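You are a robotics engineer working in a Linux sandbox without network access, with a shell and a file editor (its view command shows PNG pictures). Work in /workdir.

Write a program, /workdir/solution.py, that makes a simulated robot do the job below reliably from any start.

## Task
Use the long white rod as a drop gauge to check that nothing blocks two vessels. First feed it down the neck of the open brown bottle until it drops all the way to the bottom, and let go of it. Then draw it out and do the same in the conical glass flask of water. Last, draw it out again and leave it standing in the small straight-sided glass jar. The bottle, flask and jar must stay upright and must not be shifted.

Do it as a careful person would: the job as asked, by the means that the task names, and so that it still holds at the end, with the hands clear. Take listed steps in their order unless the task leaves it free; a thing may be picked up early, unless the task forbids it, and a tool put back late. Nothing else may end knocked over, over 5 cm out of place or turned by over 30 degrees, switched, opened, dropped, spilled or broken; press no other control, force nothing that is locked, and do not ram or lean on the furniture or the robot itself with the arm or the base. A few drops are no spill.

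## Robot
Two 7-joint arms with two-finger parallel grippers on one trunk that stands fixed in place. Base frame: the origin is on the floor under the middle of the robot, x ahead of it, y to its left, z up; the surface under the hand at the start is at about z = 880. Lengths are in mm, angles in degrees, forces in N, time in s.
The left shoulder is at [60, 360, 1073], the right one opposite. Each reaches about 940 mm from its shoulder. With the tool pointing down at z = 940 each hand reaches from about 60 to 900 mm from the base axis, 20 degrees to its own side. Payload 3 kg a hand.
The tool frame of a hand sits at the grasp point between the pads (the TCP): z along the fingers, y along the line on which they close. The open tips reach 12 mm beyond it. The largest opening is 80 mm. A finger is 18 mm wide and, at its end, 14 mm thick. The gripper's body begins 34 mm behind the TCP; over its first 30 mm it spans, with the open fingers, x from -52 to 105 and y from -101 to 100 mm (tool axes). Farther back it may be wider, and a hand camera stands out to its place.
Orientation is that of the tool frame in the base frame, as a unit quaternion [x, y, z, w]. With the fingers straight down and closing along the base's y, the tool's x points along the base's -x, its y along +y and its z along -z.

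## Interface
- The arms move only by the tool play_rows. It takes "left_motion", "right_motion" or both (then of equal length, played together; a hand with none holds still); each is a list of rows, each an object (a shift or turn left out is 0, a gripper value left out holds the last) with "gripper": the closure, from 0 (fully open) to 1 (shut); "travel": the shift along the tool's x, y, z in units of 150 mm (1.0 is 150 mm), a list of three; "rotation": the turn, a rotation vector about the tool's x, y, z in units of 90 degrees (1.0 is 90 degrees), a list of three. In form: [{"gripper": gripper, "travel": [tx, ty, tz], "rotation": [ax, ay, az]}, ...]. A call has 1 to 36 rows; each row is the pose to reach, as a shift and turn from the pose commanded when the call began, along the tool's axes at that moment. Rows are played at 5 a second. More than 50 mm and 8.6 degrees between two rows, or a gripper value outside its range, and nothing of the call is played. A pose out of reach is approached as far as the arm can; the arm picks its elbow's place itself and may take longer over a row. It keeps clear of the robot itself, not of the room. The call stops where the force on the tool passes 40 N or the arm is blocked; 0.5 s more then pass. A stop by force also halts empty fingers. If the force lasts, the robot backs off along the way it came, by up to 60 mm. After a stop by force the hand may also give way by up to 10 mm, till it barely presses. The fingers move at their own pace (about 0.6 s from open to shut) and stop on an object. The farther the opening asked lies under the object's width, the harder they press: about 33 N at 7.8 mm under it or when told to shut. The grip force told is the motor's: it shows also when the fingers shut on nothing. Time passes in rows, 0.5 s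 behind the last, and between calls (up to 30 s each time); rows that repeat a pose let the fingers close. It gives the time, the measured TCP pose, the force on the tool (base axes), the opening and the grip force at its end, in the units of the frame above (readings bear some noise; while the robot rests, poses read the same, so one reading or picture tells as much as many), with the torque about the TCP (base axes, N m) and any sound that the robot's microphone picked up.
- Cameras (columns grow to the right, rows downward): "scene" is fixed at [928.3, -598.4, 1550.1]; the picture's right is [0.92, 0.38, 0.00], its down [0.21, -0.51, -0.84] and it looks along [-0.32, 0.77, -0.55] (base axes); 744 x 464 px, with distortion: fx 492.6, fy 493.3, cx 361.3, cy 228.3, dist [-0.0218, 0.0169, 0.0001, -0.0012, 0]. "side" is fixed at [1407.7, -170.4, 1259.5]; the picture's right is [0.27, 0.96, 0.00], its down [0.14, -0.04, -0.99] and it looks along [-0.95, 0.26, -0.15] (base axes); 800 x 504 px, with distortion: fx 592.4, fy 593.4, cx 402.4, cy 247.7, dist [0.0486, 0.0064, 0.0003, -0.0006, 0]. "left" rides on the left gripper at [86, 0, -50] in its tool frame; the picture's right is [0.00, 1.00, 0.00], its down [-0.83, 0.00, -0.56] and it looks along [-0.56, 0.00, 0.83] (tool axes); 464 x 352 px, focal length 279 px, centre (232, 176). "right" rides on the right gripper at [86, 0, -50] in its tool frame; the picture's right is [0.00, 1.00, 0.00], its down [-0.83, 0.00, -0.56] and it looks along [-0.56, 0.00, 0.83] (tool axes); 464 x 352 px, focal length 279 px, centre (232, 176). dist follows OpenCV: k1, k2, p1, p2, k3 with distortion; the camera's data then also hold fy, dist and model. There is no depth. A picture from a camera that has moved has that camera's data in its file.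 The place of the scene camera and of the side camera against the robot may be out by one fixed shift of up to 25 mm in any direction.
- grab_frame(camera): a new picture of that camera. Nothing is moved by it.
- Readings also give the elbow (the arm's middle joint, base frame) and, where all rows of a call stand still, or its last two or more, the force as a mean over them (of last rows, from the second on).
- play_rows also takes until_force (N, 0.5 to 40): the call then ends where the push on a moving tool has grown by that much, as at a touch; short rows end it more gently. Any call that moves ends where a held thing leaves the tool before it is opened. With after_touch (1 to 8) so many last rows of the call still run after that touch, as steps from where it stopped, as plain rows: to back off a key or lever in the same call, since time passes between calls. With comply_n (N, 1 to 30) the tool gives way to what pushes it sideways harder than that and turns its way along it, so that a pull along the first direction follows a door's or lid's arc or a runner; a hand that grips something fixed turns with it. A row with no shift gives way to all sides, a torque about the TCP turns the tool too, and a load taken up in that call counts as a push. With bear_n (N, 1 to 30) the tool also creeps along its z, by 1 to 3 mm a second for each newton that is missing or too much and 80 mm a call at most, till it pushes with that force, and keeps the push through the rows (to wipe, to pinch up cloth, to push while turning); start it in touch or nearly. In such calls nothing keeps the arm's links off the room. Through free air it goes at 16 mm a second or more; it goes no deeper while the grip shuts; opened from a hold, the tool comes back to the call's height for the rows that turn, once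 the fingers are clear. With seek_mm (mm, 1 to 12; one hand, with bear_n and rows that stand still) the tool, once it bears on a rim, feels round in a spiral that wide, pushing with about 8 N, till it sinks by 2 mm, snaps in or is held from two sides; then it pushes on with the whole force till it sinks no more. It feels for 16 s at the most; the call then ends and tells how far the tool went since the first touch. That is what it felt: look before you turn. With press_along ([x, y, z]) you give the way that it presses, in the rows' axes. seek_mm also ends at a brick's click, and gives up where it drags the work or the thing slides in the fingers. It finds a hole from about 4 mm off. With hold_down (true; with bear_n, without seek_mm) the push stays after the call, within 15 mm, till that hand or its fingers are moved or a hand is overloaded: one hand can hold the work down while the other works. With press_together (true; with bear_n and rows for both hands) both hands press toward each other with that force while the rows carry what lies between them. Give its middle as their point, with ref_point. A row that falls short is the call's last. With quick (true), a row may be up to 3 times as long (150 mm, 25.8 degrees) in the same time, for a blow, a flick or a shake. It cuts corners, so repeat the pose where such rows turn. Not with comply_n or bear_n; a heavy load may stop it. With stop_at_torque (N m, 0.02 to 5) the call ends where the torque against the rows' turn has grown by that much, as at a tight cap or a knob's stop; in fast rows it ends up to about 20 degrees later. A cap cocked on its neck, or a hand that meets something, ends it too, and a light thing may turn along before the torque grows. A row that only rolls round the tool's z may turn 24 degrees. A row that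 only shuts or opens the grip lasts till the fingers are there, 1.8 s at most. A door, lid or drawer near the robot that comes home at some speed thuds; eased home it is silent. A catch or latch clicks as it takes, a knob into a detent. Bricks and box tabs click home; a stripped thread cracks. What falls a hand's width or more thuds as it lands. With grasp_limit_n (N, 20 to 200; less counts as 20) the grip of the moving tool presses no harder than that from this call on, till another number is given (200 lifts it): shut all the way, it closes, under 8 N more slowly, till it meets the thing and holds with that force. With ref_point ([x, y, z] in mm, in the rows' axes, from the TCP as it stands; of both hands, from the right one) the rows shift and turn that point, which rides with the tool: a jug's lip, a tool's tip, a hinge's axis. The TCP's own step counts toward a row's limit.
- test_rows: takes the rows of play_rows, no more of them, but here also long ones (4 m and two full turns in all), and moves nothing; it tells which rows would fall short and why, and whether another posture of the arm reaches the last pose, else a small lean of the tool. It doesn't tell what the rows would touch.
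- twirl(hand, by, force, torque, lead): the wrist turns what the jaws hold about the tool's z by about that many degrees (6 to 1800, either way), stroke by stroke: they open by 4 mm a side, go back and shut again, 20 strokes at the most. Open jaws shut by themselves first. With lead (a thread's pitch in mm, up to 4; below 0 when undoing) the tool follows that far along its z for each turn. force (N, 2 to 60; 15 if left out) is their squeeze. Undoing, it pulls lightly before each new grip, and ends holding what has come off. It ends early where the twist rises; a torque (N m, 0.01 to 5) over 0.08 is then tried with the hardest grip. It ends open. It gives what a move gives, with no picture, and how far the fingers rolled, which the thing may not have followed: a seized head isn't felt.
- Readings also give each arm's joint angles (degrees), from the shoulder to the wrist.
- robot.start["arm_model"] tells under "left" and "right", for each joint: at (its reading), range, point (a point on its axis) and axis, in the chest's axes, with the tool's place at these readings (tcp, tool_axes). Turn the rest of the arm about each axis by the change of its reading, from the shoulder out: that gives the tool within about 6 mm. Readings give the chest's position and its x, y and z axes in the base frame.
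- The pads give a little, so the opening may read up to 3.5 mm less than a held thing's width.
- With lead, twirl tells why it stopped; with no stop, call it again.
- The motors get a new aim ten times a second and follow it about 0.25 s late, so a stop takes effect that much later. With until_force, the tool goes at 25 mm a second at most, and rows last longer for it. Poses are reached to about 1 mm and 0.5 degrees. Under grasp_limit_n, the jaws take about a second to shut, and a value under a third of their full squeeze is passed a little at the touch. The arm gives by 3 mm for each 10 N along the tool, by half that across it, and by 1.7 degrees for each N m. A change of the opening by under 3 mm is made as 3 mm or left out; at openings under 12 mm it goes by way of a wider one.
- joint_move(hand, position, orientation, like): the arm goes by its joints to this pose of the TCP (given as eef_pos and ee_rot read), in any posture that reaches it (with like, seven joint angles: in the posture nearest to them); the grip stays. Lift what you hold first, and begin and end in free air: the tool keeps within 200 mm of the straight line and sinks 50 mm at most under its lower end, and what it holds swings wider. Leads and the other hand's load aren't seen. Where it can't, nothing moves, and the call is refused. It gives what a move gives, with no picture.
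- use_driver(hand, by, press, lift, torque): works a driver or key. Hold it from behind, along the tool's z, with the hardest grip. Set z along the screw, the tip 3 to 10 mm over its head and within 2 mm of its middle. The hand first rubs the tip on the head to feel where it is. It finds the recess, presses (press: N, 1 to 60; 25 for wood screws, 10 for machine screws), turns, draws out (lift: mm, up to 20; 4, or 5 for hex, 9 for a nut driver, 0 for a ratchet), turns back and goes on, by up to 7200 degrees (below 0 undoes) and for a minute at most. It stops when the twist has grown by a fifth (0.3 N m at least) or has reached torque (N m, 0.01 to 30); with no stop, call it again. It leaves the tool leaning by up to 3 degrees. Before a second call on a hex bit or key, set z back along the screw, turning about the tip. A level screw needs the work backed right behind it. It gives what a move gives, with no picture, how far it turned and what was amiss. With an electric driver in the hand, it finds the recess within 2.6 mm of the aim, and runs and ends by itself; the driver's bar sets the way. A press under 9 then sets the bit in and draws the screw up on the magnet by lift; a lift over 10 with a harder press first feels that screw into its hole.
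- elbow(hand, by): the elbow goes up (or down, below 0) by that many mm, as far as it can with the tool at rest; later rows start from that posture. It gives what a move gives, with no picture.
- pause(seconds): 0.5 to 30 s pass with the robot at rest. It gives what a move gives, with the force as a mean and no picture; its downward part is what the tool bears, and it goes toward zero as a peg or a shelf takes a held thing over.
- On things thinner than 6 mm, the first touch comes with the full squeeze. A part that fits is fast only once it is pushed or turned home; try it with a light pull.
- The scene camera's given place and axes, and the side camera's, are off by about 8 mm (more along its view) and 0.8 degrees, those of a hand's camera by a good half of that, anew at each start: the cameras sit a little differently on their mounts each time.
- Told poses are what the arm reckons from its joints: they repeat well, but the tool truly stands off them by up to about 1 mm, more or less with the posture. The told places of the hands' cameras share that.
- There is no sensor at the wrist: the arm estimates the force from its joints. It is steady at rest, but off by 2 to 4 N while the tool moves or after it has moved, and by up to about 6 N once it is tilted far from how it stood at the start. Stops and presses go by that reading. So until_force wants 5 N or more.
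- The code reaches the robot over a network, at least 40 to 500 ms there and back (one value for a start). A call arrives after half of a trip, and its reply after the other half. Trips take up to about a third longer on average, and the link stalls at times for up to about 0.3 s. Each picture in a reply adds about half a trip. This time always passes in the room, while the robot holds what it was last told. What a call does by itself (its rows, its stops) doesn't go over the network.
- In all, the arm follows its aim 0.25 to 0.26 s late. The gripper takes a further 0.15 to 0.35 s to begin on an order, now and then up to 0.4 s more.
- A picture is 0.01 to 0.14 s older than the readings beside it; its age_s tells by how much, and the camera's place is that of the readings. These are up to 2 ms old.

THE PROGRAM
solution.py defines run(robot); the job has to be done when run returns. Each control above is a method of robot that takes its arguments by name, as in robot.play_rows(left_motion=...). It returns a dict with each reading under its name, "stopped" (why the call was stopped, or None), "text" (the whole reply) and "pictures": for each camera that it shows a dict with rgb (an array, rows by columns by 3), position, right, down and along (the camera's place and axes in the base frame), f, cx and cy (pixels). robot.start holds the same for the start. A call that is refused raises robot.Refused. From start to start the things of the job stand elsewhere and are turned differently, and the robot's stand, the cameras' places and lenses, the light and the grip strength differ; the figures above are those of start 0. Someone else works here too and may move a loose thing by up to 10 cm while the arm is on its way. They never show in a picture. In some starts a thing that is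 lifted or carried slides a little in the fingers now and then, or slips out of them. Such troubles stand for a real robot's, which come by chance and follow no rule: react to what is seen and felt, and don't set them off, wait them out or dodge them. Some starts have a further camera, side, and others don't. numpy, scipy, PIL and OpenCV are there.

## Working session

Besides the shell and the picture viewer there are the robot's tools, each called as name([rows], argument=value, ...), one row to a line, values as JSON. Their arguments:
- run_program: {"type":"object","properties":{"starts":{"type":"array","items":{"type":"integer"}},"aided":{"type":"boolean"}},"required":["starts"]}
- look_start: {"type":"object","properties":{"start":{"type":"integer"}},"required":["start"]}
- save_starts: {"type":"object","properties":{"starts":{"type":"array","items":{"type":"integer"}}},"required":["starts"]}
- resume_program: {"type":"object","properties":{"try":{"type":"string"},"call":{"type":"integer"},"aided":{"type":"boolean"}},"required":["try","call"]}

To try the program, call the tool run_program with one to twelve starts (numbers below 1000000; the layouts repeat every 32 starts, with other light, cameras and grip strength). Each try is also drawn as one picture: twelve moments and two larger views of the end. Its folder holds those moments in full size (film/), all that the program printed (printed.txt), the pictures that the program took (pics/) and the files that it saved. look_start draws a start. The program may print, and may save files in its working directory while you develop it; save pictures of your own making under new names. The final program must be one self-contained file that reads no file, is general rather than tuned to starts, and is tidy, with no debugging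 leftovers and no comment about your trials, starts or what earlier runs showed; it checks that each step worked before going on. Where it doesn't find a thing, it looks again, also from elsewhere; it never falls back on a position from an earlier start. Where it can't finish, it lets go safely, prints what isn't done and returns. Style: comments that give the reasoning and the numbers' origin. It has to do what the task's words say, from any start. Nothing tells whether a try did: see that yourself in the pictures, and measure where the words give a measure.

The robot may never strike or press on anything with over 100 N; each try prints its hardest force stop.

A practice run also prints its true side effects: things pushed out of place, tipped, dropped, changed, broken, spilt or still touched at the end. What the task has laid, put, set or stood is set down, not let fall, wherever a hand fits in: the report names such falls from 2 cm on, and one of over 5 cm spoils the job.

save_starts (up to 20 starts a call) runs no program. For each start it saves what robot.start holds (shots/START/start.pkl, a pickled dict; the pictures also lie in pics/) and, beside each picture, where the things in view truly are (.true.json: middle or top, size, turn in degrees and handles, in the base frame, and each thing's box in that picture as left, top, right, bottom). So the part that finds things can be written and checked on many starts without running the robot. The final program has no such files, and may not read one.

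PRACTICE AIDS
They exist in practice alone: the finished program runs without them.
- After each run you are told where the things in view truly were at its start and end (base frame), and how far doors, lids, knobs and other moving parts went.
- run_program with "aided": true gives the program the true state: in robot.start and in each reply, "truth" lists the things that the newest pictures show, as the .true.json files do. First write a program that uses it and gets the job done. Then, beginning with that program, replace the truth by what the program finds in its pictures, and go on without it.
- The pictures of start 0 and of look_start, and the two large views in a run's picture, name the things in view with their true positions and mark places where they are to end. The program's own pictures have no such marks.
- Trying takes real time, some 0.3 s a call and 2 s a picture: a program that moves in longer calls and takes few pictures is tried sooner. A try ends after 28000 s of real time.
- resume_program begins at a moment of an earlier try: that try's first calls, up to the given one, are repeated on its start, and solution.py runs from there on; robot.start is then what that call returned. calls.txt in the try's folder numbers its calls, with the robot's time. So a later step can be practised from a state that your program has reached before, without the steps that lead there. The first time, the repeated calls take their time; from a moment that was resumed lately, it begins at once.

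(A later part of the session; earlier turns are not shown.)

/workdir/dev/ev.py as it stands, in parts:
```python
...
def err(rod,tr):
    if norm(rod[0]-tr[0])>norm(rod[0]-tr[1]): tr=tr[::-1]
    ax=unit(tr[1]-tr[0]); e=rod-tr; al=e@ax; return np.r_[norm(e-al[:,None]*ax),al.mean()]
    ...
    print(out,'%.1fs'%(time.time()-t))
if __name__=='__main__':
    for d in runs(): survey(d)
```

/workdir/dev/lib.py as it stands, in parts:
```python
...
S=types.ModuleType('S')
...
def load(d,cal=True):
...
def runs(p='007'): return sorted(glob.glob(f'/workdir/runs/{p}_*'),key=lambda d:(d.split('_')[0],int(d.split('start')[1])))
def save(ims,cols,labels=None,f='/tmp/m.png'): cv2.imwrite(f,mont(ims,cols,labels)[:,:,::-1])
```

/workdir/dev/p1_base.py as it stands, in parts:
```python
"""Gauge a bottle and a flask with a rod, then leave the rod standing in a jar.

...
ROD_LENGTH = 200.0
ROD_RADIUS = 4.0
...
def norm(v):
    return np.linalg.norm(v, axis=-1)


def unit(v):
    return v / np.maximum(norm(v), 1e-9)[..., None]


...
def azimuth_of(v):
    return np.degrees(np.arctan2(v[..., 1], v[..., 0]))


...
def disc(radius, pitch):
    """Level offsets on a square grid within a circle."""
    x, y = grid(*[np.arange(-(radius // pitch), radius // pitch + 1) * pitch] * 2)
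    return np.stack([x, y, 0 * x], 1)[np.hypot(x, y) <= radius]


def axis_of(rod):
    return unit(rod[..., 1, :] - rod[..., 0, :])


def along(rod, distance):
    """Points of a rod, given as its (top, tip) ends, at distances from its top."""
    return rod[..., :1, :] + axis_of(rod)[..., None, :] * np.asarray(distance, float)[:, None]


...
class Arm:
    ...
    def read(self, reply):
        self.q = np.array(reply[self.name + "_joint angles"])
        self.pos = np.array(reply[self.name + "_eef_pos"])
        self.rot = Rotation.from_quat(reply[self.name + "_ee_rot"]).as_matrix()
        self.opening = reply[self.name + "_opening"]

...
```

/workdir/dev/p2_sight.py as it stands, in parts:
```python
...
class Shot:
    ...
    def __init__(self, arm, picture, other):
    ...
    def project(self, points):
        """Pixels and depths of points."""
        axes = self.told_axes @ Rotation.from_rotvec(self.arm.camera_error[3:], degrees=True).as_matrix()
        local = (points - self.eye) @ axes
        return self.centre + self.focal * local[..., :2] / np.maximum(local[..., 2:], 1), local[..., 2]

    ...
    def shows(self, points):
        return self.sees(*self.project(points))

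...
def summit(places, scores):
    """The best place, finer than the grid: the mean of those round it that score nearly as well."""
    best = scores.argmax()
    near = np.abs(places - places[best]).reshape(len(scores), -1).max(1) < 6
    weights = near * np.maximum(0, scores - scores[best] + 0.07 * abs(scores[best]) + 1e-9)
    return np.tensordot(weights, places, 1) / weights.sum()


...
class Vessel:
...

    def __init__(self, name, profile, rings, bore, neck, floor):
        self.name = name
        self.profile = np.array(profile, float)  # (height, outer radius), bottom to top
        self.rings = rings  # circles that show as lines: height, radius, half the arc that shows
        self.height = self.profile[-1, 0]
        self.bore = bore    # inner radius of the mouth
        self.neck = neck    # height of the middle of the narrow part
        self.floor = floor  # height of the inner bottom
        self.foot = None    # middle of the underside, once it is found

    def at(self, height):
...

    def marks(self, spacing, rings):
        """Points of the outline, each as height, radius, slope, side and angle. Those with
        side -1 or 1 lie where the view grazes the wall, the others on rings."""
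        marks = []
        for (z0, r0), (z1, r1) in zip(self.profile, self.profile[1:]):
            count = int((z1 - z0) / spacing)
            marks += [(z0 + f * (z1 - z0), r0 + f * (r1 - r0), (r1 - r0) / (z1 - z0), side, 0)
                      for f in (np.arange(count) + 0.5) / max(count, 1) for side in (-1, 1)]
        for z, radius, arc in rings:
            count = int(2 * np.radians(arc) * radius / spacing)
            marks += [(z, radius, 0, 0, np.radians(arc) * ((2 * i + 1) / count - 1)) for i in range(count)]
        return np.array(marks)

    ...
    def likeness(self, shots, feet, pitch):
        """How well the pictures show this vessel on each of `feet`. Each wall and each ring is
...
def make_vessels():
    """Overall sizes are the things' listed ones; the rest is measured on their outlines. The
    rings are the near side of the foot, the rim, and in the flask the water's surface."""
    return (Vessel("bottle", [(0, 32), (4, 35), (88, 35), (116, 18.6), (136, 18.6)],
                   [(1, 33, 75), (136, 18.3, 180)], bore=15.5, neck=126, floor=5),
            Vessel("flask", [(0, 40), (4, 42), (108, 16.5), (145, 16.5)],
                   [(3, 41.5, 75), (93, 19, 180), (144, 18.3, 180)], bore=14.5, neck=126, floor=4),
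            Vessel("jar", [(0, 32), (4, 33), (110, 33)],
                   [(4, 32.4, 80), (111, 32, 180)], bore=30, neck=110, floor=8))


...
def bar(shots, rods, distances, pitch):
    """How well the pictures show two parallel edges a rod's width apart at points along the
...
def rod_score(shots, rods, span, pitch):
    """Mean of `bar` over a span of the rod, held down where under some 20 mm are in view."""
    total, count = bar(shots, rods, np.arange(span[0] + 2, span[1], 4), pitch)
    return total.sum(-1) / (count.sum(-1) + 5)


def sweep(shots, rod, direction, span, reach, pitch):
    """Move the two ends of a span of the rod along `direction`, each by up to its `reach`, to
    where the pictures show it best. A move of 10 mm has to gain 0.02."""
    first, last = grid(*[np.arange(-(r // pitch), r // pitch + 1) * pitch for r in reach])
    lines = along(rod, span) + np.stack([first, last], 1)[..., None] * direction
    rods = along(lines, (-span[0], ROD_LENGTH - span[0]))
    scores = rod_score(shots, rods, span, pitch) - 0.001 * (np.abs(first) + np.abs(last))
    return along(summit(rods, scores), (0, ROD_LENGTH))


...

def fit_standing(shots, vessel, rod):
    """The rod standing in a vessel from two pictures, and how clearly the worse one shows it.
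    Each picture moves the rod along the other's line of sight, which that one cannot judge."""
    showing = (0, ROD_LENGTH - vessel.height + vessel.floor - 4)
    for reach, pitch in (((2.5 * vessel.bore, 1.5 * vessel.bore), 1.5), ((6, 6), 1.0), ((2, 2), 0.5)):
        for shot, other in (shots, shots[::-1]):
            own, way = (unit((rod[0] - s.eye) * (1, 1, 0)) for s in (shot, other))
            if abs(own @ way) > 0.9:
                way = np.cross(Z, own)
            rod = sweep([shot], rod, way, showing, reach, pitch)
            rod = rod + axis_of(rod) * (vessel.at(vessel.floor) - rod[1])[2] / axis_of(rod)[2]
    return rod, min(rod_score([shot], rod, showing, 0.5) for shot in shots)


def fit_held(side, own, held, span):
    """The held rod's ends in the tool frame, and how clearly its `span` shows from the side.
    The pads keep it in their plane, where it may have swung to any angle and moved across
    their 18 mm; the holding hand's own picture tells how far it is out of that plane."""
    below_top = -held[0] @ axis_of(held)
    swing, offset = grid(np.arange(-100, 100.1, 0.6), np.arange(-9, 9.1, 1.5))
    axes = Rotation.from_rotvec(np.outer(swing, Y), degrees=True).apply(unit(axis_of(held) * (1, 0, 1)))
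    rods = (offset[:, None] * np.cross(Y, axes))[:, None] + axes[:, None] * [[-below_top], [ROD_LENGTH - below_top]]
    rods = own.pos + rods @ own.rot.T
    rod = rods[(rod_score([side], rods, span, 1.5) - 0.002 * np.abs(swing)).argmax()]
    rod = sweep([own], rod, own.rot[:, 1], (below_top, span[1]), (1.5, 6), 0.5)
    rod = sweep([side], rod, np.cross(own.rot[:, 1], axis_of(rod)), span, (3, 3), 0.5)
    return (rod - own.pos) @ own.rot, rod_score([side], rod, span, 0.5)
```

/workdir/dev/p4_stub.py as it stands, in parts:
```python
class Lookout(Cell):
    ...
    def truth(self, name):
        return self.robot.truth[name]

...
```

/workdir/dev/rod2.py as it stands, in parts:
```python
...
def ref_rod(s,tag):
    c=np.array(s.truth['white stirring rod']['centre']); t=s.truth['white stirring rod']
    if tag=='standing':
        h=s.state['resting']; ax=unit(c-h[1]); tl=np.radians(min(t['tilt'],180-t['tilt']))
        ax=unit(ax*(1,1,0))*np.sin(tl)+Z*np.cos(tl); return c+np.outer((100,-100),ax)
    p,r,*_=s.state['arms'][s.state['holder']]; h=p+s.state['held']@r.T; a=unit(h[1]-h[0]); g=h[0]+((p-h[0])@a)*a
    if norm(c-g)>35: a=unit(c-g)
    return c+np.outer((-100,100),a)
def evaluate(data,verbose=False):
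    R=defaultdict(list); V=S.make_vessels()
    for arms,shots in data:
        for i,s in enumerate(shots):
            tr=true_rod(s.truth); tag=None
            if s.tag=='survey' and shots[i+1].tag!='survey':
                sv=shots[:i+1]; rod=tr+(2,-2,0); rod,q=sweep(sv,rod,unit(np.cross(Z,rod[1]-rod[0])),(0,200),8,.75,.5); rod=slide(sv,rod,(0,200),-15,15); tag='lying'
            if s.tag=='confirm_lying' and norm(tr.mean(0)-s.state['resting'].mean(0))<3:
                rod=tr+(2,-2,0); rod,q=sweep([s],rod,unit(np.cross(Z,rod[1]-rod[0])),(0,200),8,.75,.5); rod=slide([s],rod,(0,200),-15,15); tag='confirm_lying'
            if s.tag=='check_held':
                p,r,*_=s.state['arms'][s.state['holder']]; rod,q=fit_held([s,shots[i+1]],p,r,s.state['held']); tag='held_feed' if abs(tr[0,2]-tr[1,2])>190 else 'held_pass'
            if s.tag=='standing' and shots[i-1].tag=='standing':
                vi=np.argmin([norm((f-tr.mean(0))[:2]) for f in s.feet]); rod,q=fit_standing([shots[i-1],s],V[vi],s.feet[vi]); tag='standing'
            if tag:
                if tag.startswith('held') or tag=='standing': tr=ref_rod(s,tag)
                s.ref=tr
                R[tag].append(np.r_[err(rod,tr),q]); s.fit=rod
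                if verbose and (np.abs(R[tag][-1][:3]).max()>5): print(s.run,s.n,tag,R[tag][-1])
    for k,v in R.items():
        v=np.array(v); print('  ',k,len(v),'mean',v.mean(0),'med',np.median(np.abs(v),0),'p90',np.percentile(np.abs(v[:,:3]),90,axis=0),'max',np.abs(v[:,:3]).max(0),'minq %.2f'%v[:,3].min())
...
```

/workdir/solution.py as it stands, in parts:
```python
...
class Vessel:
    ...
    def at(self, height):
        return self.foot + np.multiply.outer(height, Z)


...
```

```bash
cd /workdir/dev; export OMP_NUM_THREADS=1 OPENBLAS_NUM_THREADS=1; cat > ev2.py <<'E'
from ev import *
def ref_rod(s,standing):
    t=s.truth['white stirring rod']; c=np.array(t['centre'])
    if standing:
        h=s.state['resting']; ax=unit(c-h[1]); tl=np.radians(min(t['tilt'],180-t['tilt']))
        ax=unit(ax*(1,1,0))*np.sin(tl)+Z*np.cos(tl); return c+np.outer((100,-100),ax)
    p,r,*_=s.state['arms'][s.state['holder']]; h=p+s.state['held']@r.T; a=unit(h[1]-h[0]); g=h[0]+((p-h[0])@a)*a
    if norm(c-g)>35: a=unit(c-g)
    return c+np.outer((-100,100),a)
def rep(R):
    for k,v in R.items():
        v=np.array(v); print(k,len(v),'\n  mean',v.mean(0),'\n  p10',np.percentile(v,10,axis=0),'p90',np.percentile(v,90,axis=0),'\n  min',v.min(0),'max',v.max(0))
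if __name__=='__main__':
  R=defaultdict(list); V=S.make_vessels()
  for d in runs():
    if d.endswith('12'): continue
    arms,shots=load(d)
    for i,s in enumerate(shots):
        if s.tag in('calib','flask','jar','check_held','standing'):
            for vi,v in enumerate(V):
                v.foot=f0=s.feet[vi]
                if norm(s.eye-v.at(70.))>520 or not s.shows(v.at(np.array([0,v.height]))).all() or norm(s.project(v.at(70.))[0]-s.centre)>130: continue
                f=f0+S.disc(130,2.5)+(1,.5,0)
                sc=v.likeness([s],f,2.5); far=norm(f-f0)>25
                for k in range(3):
                    if k!=vi: far&=norm(f-s.feet[k])>60
                f2=f0+S.disc(10,.5); sc2=v.likeness([s],f2,.5); e=S.summit(f2,sc2)-f0; w=unit((f0-s.eye)*(1,1,0))
                el=np.degrees(np.arcsin(unit(s.eye-v.at(70.))[2]))
                R[v.name+(' low' if el<28 else ' high')].append([sc[norm(f-f0)<8].max(),sc[far].max(),sc[norm(f-f0)<8].max()/sc[far].max(),sc2.max(),e@np.cross(Z,w),e@w])
        if s.tag=='check_held':
            tr=ref_rod(s,False); feed=abs(tr[0,2]-tr[1,2])>190; own=shots[i+1]
            h,q=S.fit_held(s,own,s.state['held'],(0,200)); rod=own.pos+h@own.rot.T
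            e=err(rod,tr); c=tr.mean(0)-rod[0]; c=norm(c-(c@S.axis_of(rod))*S.axis_of(rod))
            R['feed' if feed else 'pass'].append(np.r_[e,c,q])
            if c>3: print(s.run,s.n,e,c,q)
        if s.tag=='standing' and shots[i-1].tag=='standing':
            tr=ref_rod(s,True); vi=np.argmin([norm((f-tr.mean(0))[:2]) for f in s.feet]); v=V[vi]; v.foot=s.feet[vi]
            for name,r0 in(('known',s.state['resting']),('unknown',v.at(v.floor+np.array([200.,0])))):
                rod,q=S.fit_standing([shots[i-1],s],v,r0); e=err(rod,tr); R[name].append(np.r_[e,q])
                if e[0]>5 or e[1]>9: print(s.run,s.n,name,vi,e,q)
            for k in range(3):
                V[k].foot=s.feet[k]
                if k!=vi and all(t.shows(V[k].at(170.)) for t in(s,shots[i-1])):
                    R['empty'].append([S.fit_standing([shots[i-1],s],V[k],V[k].at(V[k].floor+np.array([200.,0])))[1]])
  rep(R)
E
time python ev2.py
```

```text
007_start6 69 known 0 [ 3.14 13.85  3.14] 0.588680408348321
007_start6 69 unknown 0 [ 3.15 13.89  3.15] 0.5893282027566339
007_start6 92 known 1 [13.3  44.38 -0.44] 0.3405281517730603
007_start6 92 unknown 1 [13.26 44.18 -0.45] 0.3420312643937869
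007_start9 124 known 1 [ 2.62 10.82  2.28] 0.396832796384446
007_start9 124 unknown 1 [ 2.67 10.88  2.29] 0.3969790837653634
007_start15 55 [ 27.58 171.61 -69.74] 75.93984640127894 0.6210764346845576
007_start15 90 known 1 [ 2.77 11.61  2.66] 0.3419652936880124
007_start15 90 unknown 1 [ 2.77 12.91  2.92] 0.34360065578651977
bottle high 84 
  mean [ 0.46  0.15  3.19  0.64 -0.07  0.75] 
  p10 [ 0.32  0.1   2.35  0.53 -0.84 -1.42] p90 [0.57 0.2  3.96 0.71 0.75 2.87] 
  min [ 0.25  0.08  1.51  0.47 -1.47 -2.27] max [0.61 0.27 5.43 0.77 1.79 5.54]
flask high 48 
  mean [ 0.25  0.09  3.12  0.39 -0.15  0.02] 
  p10 [ 0.18  0.06  1.95  0.3  -1.53 -2.99] p90 [0.32 0.12 4.46 0.47 1.22 2.99] 
  min [ 0.05  0.04  0.5   0.13 -2.26 -3.39] max [0.35 0.16 5.51 0.52 2.65 4.77]
jar high 47 
  mean [ 0.24  0.14  1.74  0.4  -0.2   1.12] 
  p10 [ 0.15  0.1   1.16  0.3  -0.97 -0.58] p90 [0.36 0.19 2.37 0.5  0.52 2.39] 
  min [ 0.07  0.08  0.48  0.12 -1.47 -1.75] max [0.4  0.23 3.87 0.56 1.76 9.79]
pass 14 
  mean [0.98 1.95 0.07 1.12 0.74] 
  p10 [ 0.56  1.08 -0.6   0.47  0.66] p90 [1.64 3.22 1.17 1.95 0.84] 
  min [ 0.28  0.68 -0.89  0.29  0.63] max [2.21 4.68 1.36 2.87 0.86]
bottle low 17 
  mean [0.31 0.16 2.03 0.48 0.24 3.95] 
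  p10 [ 0.2   0.11  1.28  0.37 -0.85  1.86] p90 [0.42 0.23 2.75 0.58 1.71 7.08] 
  min [ 0.15  0.07  1.22  0.25 -1.39  0.57] max [0.43 0.29 2.84 0.6  3.3  9.11]
feed 33 
  mean [ 2.52  7.39 -2.21  3.39  0.6 ] 
  p10 [ 0.65  0.98 -1.84  0.38  0.49] p90 [3.44 3.42 0.61 1.92 0.76] 
  min [  0.31   0.47 -69.74   0.23   0.42] max [ 27.58 171.61   1.    75.94   0.82]
known 33 
  mean [2.11 5.03 1.29 0.52] 
  p10 [0.52 0.96 0.57 0.36] p90 [3.31 9.99 2.58 0.63] 
  min [ 0.31  0.51 -0.44  0.22] max [13.3  44.38  3.4   0.7 ]
unknown 33 
  mean [2.12 5.05 1.27 0.52] 
  p10 [0.5  0.77 0.45 0.36] p90 [ 3.26 10.05  2.8   0.63] 
  min [ 0.33  0.14 -0.45  0.21] max [13.26 44.18  3.43  0.7 ]
flask low 20 
  mean [ 0.19  0.09  2.23  0.28 -0.44  0.44] 
  p10 [ 0.11  0.06  1.5   0.2  -1.7  -3.6 ] p90 [0.3  0.11 3.15 0.38 1.2  4.33] 
  min [ 0.09  0.04  0.63  0.16 -1.86 -4.24] max [0.36 0.14 3.99 0.45 2.21 5.72]
jar low 9 
  mean [0.22 0.16 1.43 0.34 0.12 1.52] 
  p10 [ 0.17  0.13  0.88  0.27 -0.99 -0.42] p90 [0.25 0.18 1.84 0.38 1.23 3.1 ] 
  min [ 0.13  0.12  0.8   0.27 -1.08 -1.26] max [0.26 0.25 1.97 0.38 2.49 3.55]
empty 3 
  mean [-0.02] 
  p10 [-0.03] p90 [-0.] 
  min [-0.03] max [-0.]
real	0m50.278s
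user	0m49.034s
sys	0m1.997s
```

```bash
cd /workdir/dev; export OMP_NUM_THREADS=1 OPENBLAS_NUM_THREADS=1; cat > a.py <<'E'
from ev2 import *
def ov(s,rods,k=2):
    im=cv2.resize(s.rgb,None,fx=k,fy=k,interpolation=cv2.INTER_CUBIC)
    for r,c in zip(rods,[(255,0,0),(0,255,0)]):
        uv=(s.project(S.along(r,np.linspace(0,200,6)))[0]+.5)*k
        for p in uv: cv2.circle(im,p.astype(int).tolist(),4,c,1)
    return im
def crop(s,im,p,w=440,h=500):
    uv=s.project(p)[0]*2; x0=int(np.clip(uv[0]-w/2,0,928-w)); y0=int(np.clip(uv[1]-h/2,0,704-h)); return im[y0:y0+h,x0:x0+w]
if __name__=='__main__':
  ims=[];lab=[]; V=S.make_vessels()
  for st,n in[(15,55),(6,92),(15,90)]:
    arms,shots=load(f'/workdir/runs/007_start{st}'); i=[s.n for s in shots].index(n); s=shots[i]
    if s.tag=='check_held':
        own=shots[i+1]; h,q=S.fit_held(s,own,s.state['held'],(0,200)); rod=own.pos+h@own.rot.T; tr=ref_rod(s,False); ss=[s,own]
    else:
        tr=ref_rod(s,True); vi=np.argmin([norm((f-tr.mean(0))[:2]) for f in s.feet]); v=V[vi]; v.foot=s.feet[vi]; ss=[shots[i-1],s]; rod,q=S.fit_standing(ss,v,s.state['resting'])
    for t in ss: ims.append(crop(t,ov(t,[rod,tr]),tr.mean(0))); lab.append(f'{st} {t.n} az{S.azimuth_of(tr[0]-t.eye):.0f}')
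  save(ims,3,lab)
E
python a.py
```

```text
(no output)
```

View /tmp/m.png

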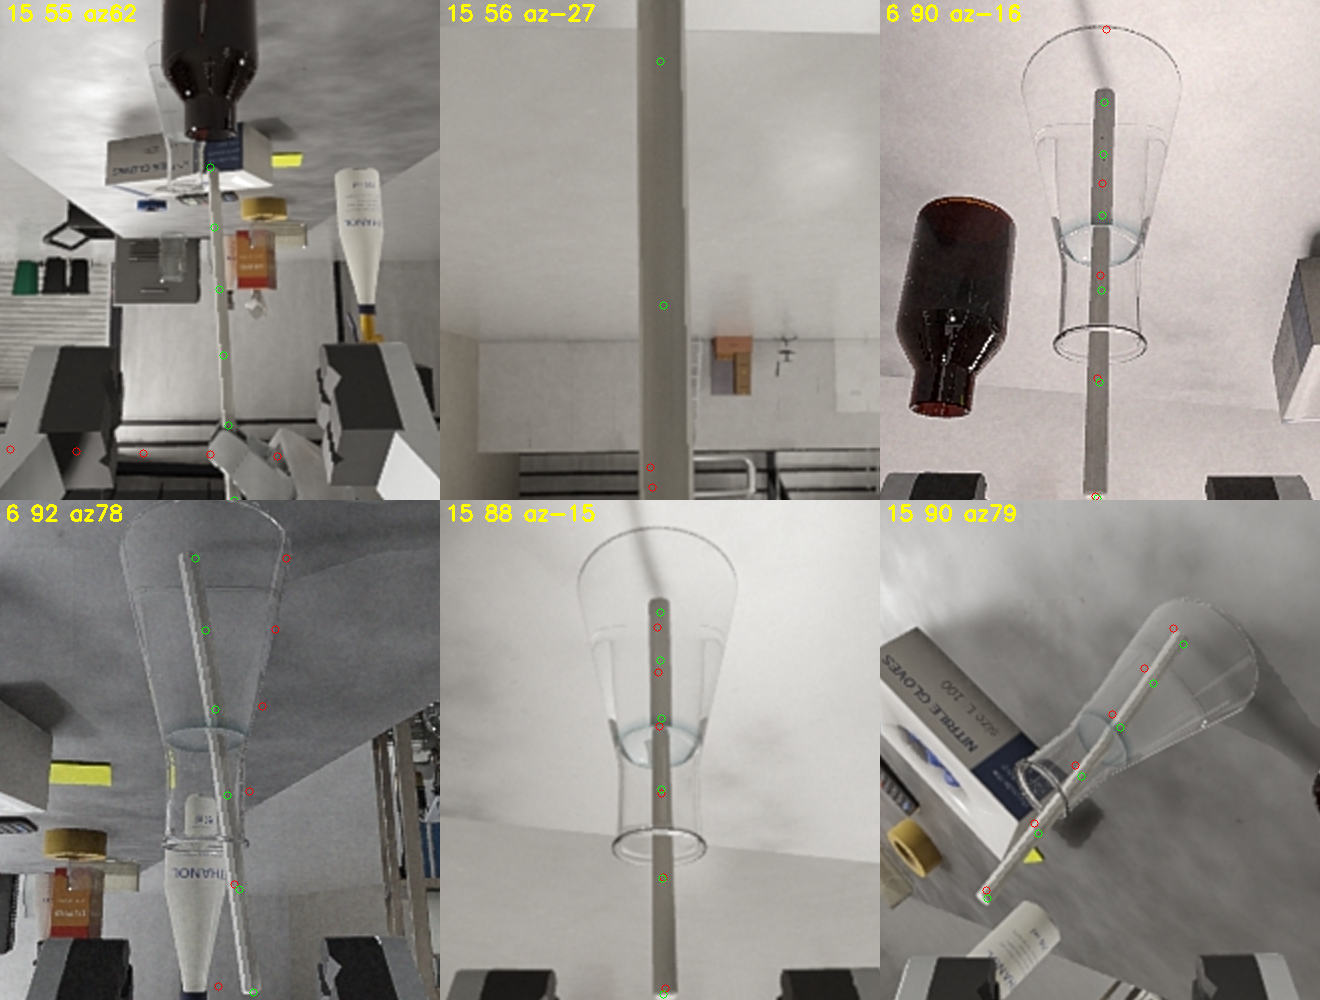

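```bash
cd /workdir/dev; export OMP_NUM_THREADS=1 OPENBLAS_NUM_THREADS=1; python - <<'E'
s=open('p2_sight.py').read()
s=s.replace('''    def __init__(self, name, profile, rings, bore, neck, floor):''','''    def __init__(self, name, profile, rings, bore, neck, floor, clear=True):''')
s=s.replace('''        self.foot = None    # middle of the underside, once it is found
''','''        self.clear = clear  # whether it can be seen through
        self.foot = None    # middle of the underside, once it is found
''')
s=s.replace("bore=15.5, neck=126, floor=5),","bore=15.5, neck=126, floor=5, clear=False),")
s=s.replace('''    def marks(self, spacing, rings):''','''    def could_hold(self, rods):
        """Whether rods standing on its bottom pass through the mouth, give or take their radius."""
        mouth, tips = (along(rods, [ROD_LENGTH - d])[..., 0, :] for d in (self.height - self.floor, 0))
        return (norm((mouth - self.foot)[..., :2]) < self.bore) & (norm((tips - self.foot)[..., :2]) < self.profile[0, 1])

    def marks(self, spacing, rings):''')
s=s.replace('''    """Mean of `bar` over a span of the rod, held down where under some 20 mm are in view."""
    total, count = bar(shots, rods, np.arange(span[0] + 2, span[1], 4), pitch)
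    return total.sum(-1) / (count.sum(-1) + 5)
''','''    """Mean of `bar` over a span of the rod; under half of it in view counts as half."""
    total, count = bar(shots, rods, np.arange(span[0] + 2, span[1], 4), pitch)
    return total.sum(-1) / np.maximum(count.sum(-1), count.shape[-1] / 2)
''')
s=s.replace('''def sweep(shots, rod, direction, span, reach, pitch):''','''def sweep(shots, rod, direction, span, reach, pitch, possible=None):''')
s=s.replace('''    return along(summit(rods, scores), (0, ROD_LENGTH))
''','''    if possible:
        scores -= ~possible(rods)
    return along(summit(rods, scores), (0, ROD_LENGTH))
''')
s=s.replace('''    showing = (0, ROD_LENGTH - vessel.height + vessel.floor - 4)
    for reach, pitch in (((2.5 * vessel.bore, 1.5 * vessel.bore), 1.5), ((6, 6), 1.0), ((2, 2), 0.5)):''','''    showing = (0, ROD_LENGTH if vessel.clear else ROD_LENGTH - vessel.height + vessel.floor - 4)
    for reach, pitch in (((45, 40), 1.5), ((8, 8), 1.0), ((2, 2), 0.5)):''')
s=s.replace("rod = sweep([shot], rod, way, showing, reach, pitch)","rod = sweep([shot], rod, way, showing, reach, pitch, vessel.could_hold)")
s=s.replace('''    rod = rods[(rod_score([side], rods, span, 1.5) - 0.002 * np.abs(swing)).argmax()]
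''','''    # Its weight swings it down, not up.
    rise = np.degrees(np.arcsin(axis_of(rods)[:, 2]) - np.arcsin(axis_of(held) @ own.rot[2]))
    rod = rods[(rod_score([side], rods, span, 1.5) - 0.002 * np.abs(swing) - (rise > 15)).argmax()]
''')
open('p2_sight.py','w').write(s)
s=open('ev2.py').read()
s=s.replace("if s.tag in('calib','flask','jar','check_held','standing'):","if len(sys.argv)>1 and s.tag in('calib','flask','jar','check_held','standing'):")
open('ev2.py','w').write(s)
E
time python ev2.py
```

```text
007_start0 136 unknown 2 [78.08 25.59 11.85] 0.4639255367661819
007_start2 116 unknown 2 [93.67  4.05 14.56] 0.3947506203807318
007_start3 136 unknown 2 [79.1  24.28 11.51] 0.32501979956090155
007_start5 156 unknown 2 [85.07  6.44 12.77] 0.43820498660258184
007_start6 69 known 0 [ 3.14 13.86  3.14] 0.7727701832554106
007_start6 69 unknown 0 [ 3.15 13.91  3.16] 0.7740452694659785
007_start6 116 unknown 2 [10.86  2.47  2.27] 0.35642862298405087
007_start8 119 unknown 2 [ 41.7   51.   -12.29] 0.3265658443855305
007_start24 117 unknown 2 [ 38.97  49.96 -11.77] 0.30619444333305285
pass 14 
  mean [0.99 1.95 0.07 1.12 0.82] 
  p10 [ 0.58  1.09 -0.6   0.46  0.73] p90 [1.63 3.22 1.17 1.95 0.94] 
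  min [ 0.28  0.68 -0.89  0.29  0.7 ] max [2.22 4.68 1.36 2.86 0.97]
feed 33 
  mean [ 1.69  2.24 -0.1   1.1   0.67] 
  p10 [ 0.61  0.98 -1.58  0.38  0.55] p90 [3.08 3.06 0.61 1.82 0.87] 
  min [ 0.31  0.22 -3.44  0.23  0.47] max [8.52 8.53 1.01 2.73 0.92]
known 33 
  mean [1.75 2.84 1.32 0.64] 
  p10 [0.56 0.7  0.66 0.52] p90 [3.29 4.61 2.5  0.76] 
  min [0.16 0.05 0.23 0.45] max [ 4.23 13.86  3.3   0.83]
unknown 33 
  mean [14.16  7.38  1.69  0.58] 
  p10 [0.57 0.9  0.29 0.36] p90 [70.81 22.21  9.84  0.75] 
  min [  0.19   0.12 -12.29   0.31] max [93.67 51.   14.56  0.83]
empty 3 
  mean [0.02] 
  p10 [-0.04] p90 [0.09] 
  min [-0.04] max [0.11]
real	0m13.449s
user	0m13.099s
sys	0m0.511s
```

```bash
cd /workdir/dev; export OMP_NUM_THREADS=1 OPENBLAS_NUM_THREADS=1; python - <<'E'
s=open('p2_sight.py').read()
a=s.index('    def could_hold'); b=s.index('    def marks(self')
s=s[:a]+s[b:]
s=s.replace(", pitch, possible=None):",", pitch):").replace('''    if possible:
        scores -= ~possible(rods)
''','')
a=s.index('def fit_standing'); b=s.index('def fit_held')
s=s[:a]+'''def fit_standing(shots, vessel, expected=None):
    """The rod standing in a vessel, and how clearly the worst of the pictures shows it. Every
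    way in which it can stand there is tried, with a slight liking for the expected one."""
    showing = (0, ROD_LENGTH if vessel.clear else ROD_LENGTH - vessel.height + vessel.floor - 4)
    mouths = vessel.at(vessel.height) + disc(vessel.bore - 2, 3)
    tips = vessel.at(vessel.floor) + disc(vessel.profile[0, 1] - ROD_RADIUS, 6)
    rods = along(np.array(list(itertools.product(tips, mouths))), (ROD_LENGTH, 0))
    scores = rod_score(shots, rods, showing, 2)
    if expected is not None:
        scores -= 0.001 * norm(rods - expected).sum(1)
    rod = rods[scores.argmax()]
    for reach, pitch in ((5, 1.0), (2, 0.5)):
        for shot in shots:
            rod = sweep(shots, rod, unit(np.cross(axis_of(rod), rod[0] - shot.eye)), showing, (reach, reach), pitch)
    rod += axis_of(rod) * (vessel.at(vessel.floor) - rod[1])[2] / axis_of(rod)[2]
    return rod, min(rod_score([shot], rod, showing, 0.5) for shot in shots)


'''+s[b:]
open('p2_sight.py','w').write(s)
s=open('ev2.py').read()
s=s.replace("('unknown',v.at(v.floor+np.array([200.,0])))","('unknown',None)").replace(",V[k].at(V[k].floor+np.array([200.,0])))[1]",")[1]")
open('ev2.py','w').write(s)
E
time python ev2.py
```

```text
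007_start5 156 known 2 [5.71 5.3  2.17] 0.45021421955276814
007_start5 156 unknown 2 [5.71 5.3  2.17] 0.45021421955276814
007_start6 69 known 0 [ 3.18 15.1   3.34] 0.7586493110099977
007_start6 69 unknown 0 [ 3.18 15.1   3.34] 0.7586493110099977
pass 14 
  mean [0.99 1.95 0.07 1.12 0.82] 
  p10 [ 0.58  1.09 -0.6   0.46  0.73] p90 [1.63 3.22 1.17 1.95 0.94] 
  min [ 0.28  0.68 -0.89  0.29  0.7 ] max [2.22 4.68 1.36 2.86 0.97]
feed 33 
  mean [ 1.69  2.24 -0.1   1.1   0.67] 
  p10 [ 0.61  0.98 -1.58  0.38  0.55] p90 [3.08 3.06 0.61 1.82 0.87] 
  min [ 0.31  0.22 -3.44  0.23  0.47] max [8.52 8.53 1.01 2.73 0.92]
known 33 
  mean [1.72 3.24 1.32 0.62] 
  p10 [0.53 1.38 0.64 0.49] p90 [3.11 5.18 2.16 0.75] 
  min [0.26 0.78 0.34 0.36] max [ 5.71 15.1   3.34  0.83]
unknown 33 
  mean [1.72 3.29 1.34 0.62] 
  p10 [0.53 1.38 0.64 0.49] p90 [3.11 5.18 2.16 0.75] 
  min [0.26 0.78 0.34 0.41] max [ 5.71 15.1   3.34  0.83]
empty 3 
  mean [-0.] 
  p10 [-0.06] p90 [0.05] 
  min [-0.08] max [0.06]
real	0m27.717s
user	0m26.519s
sys	0m1.936s
```

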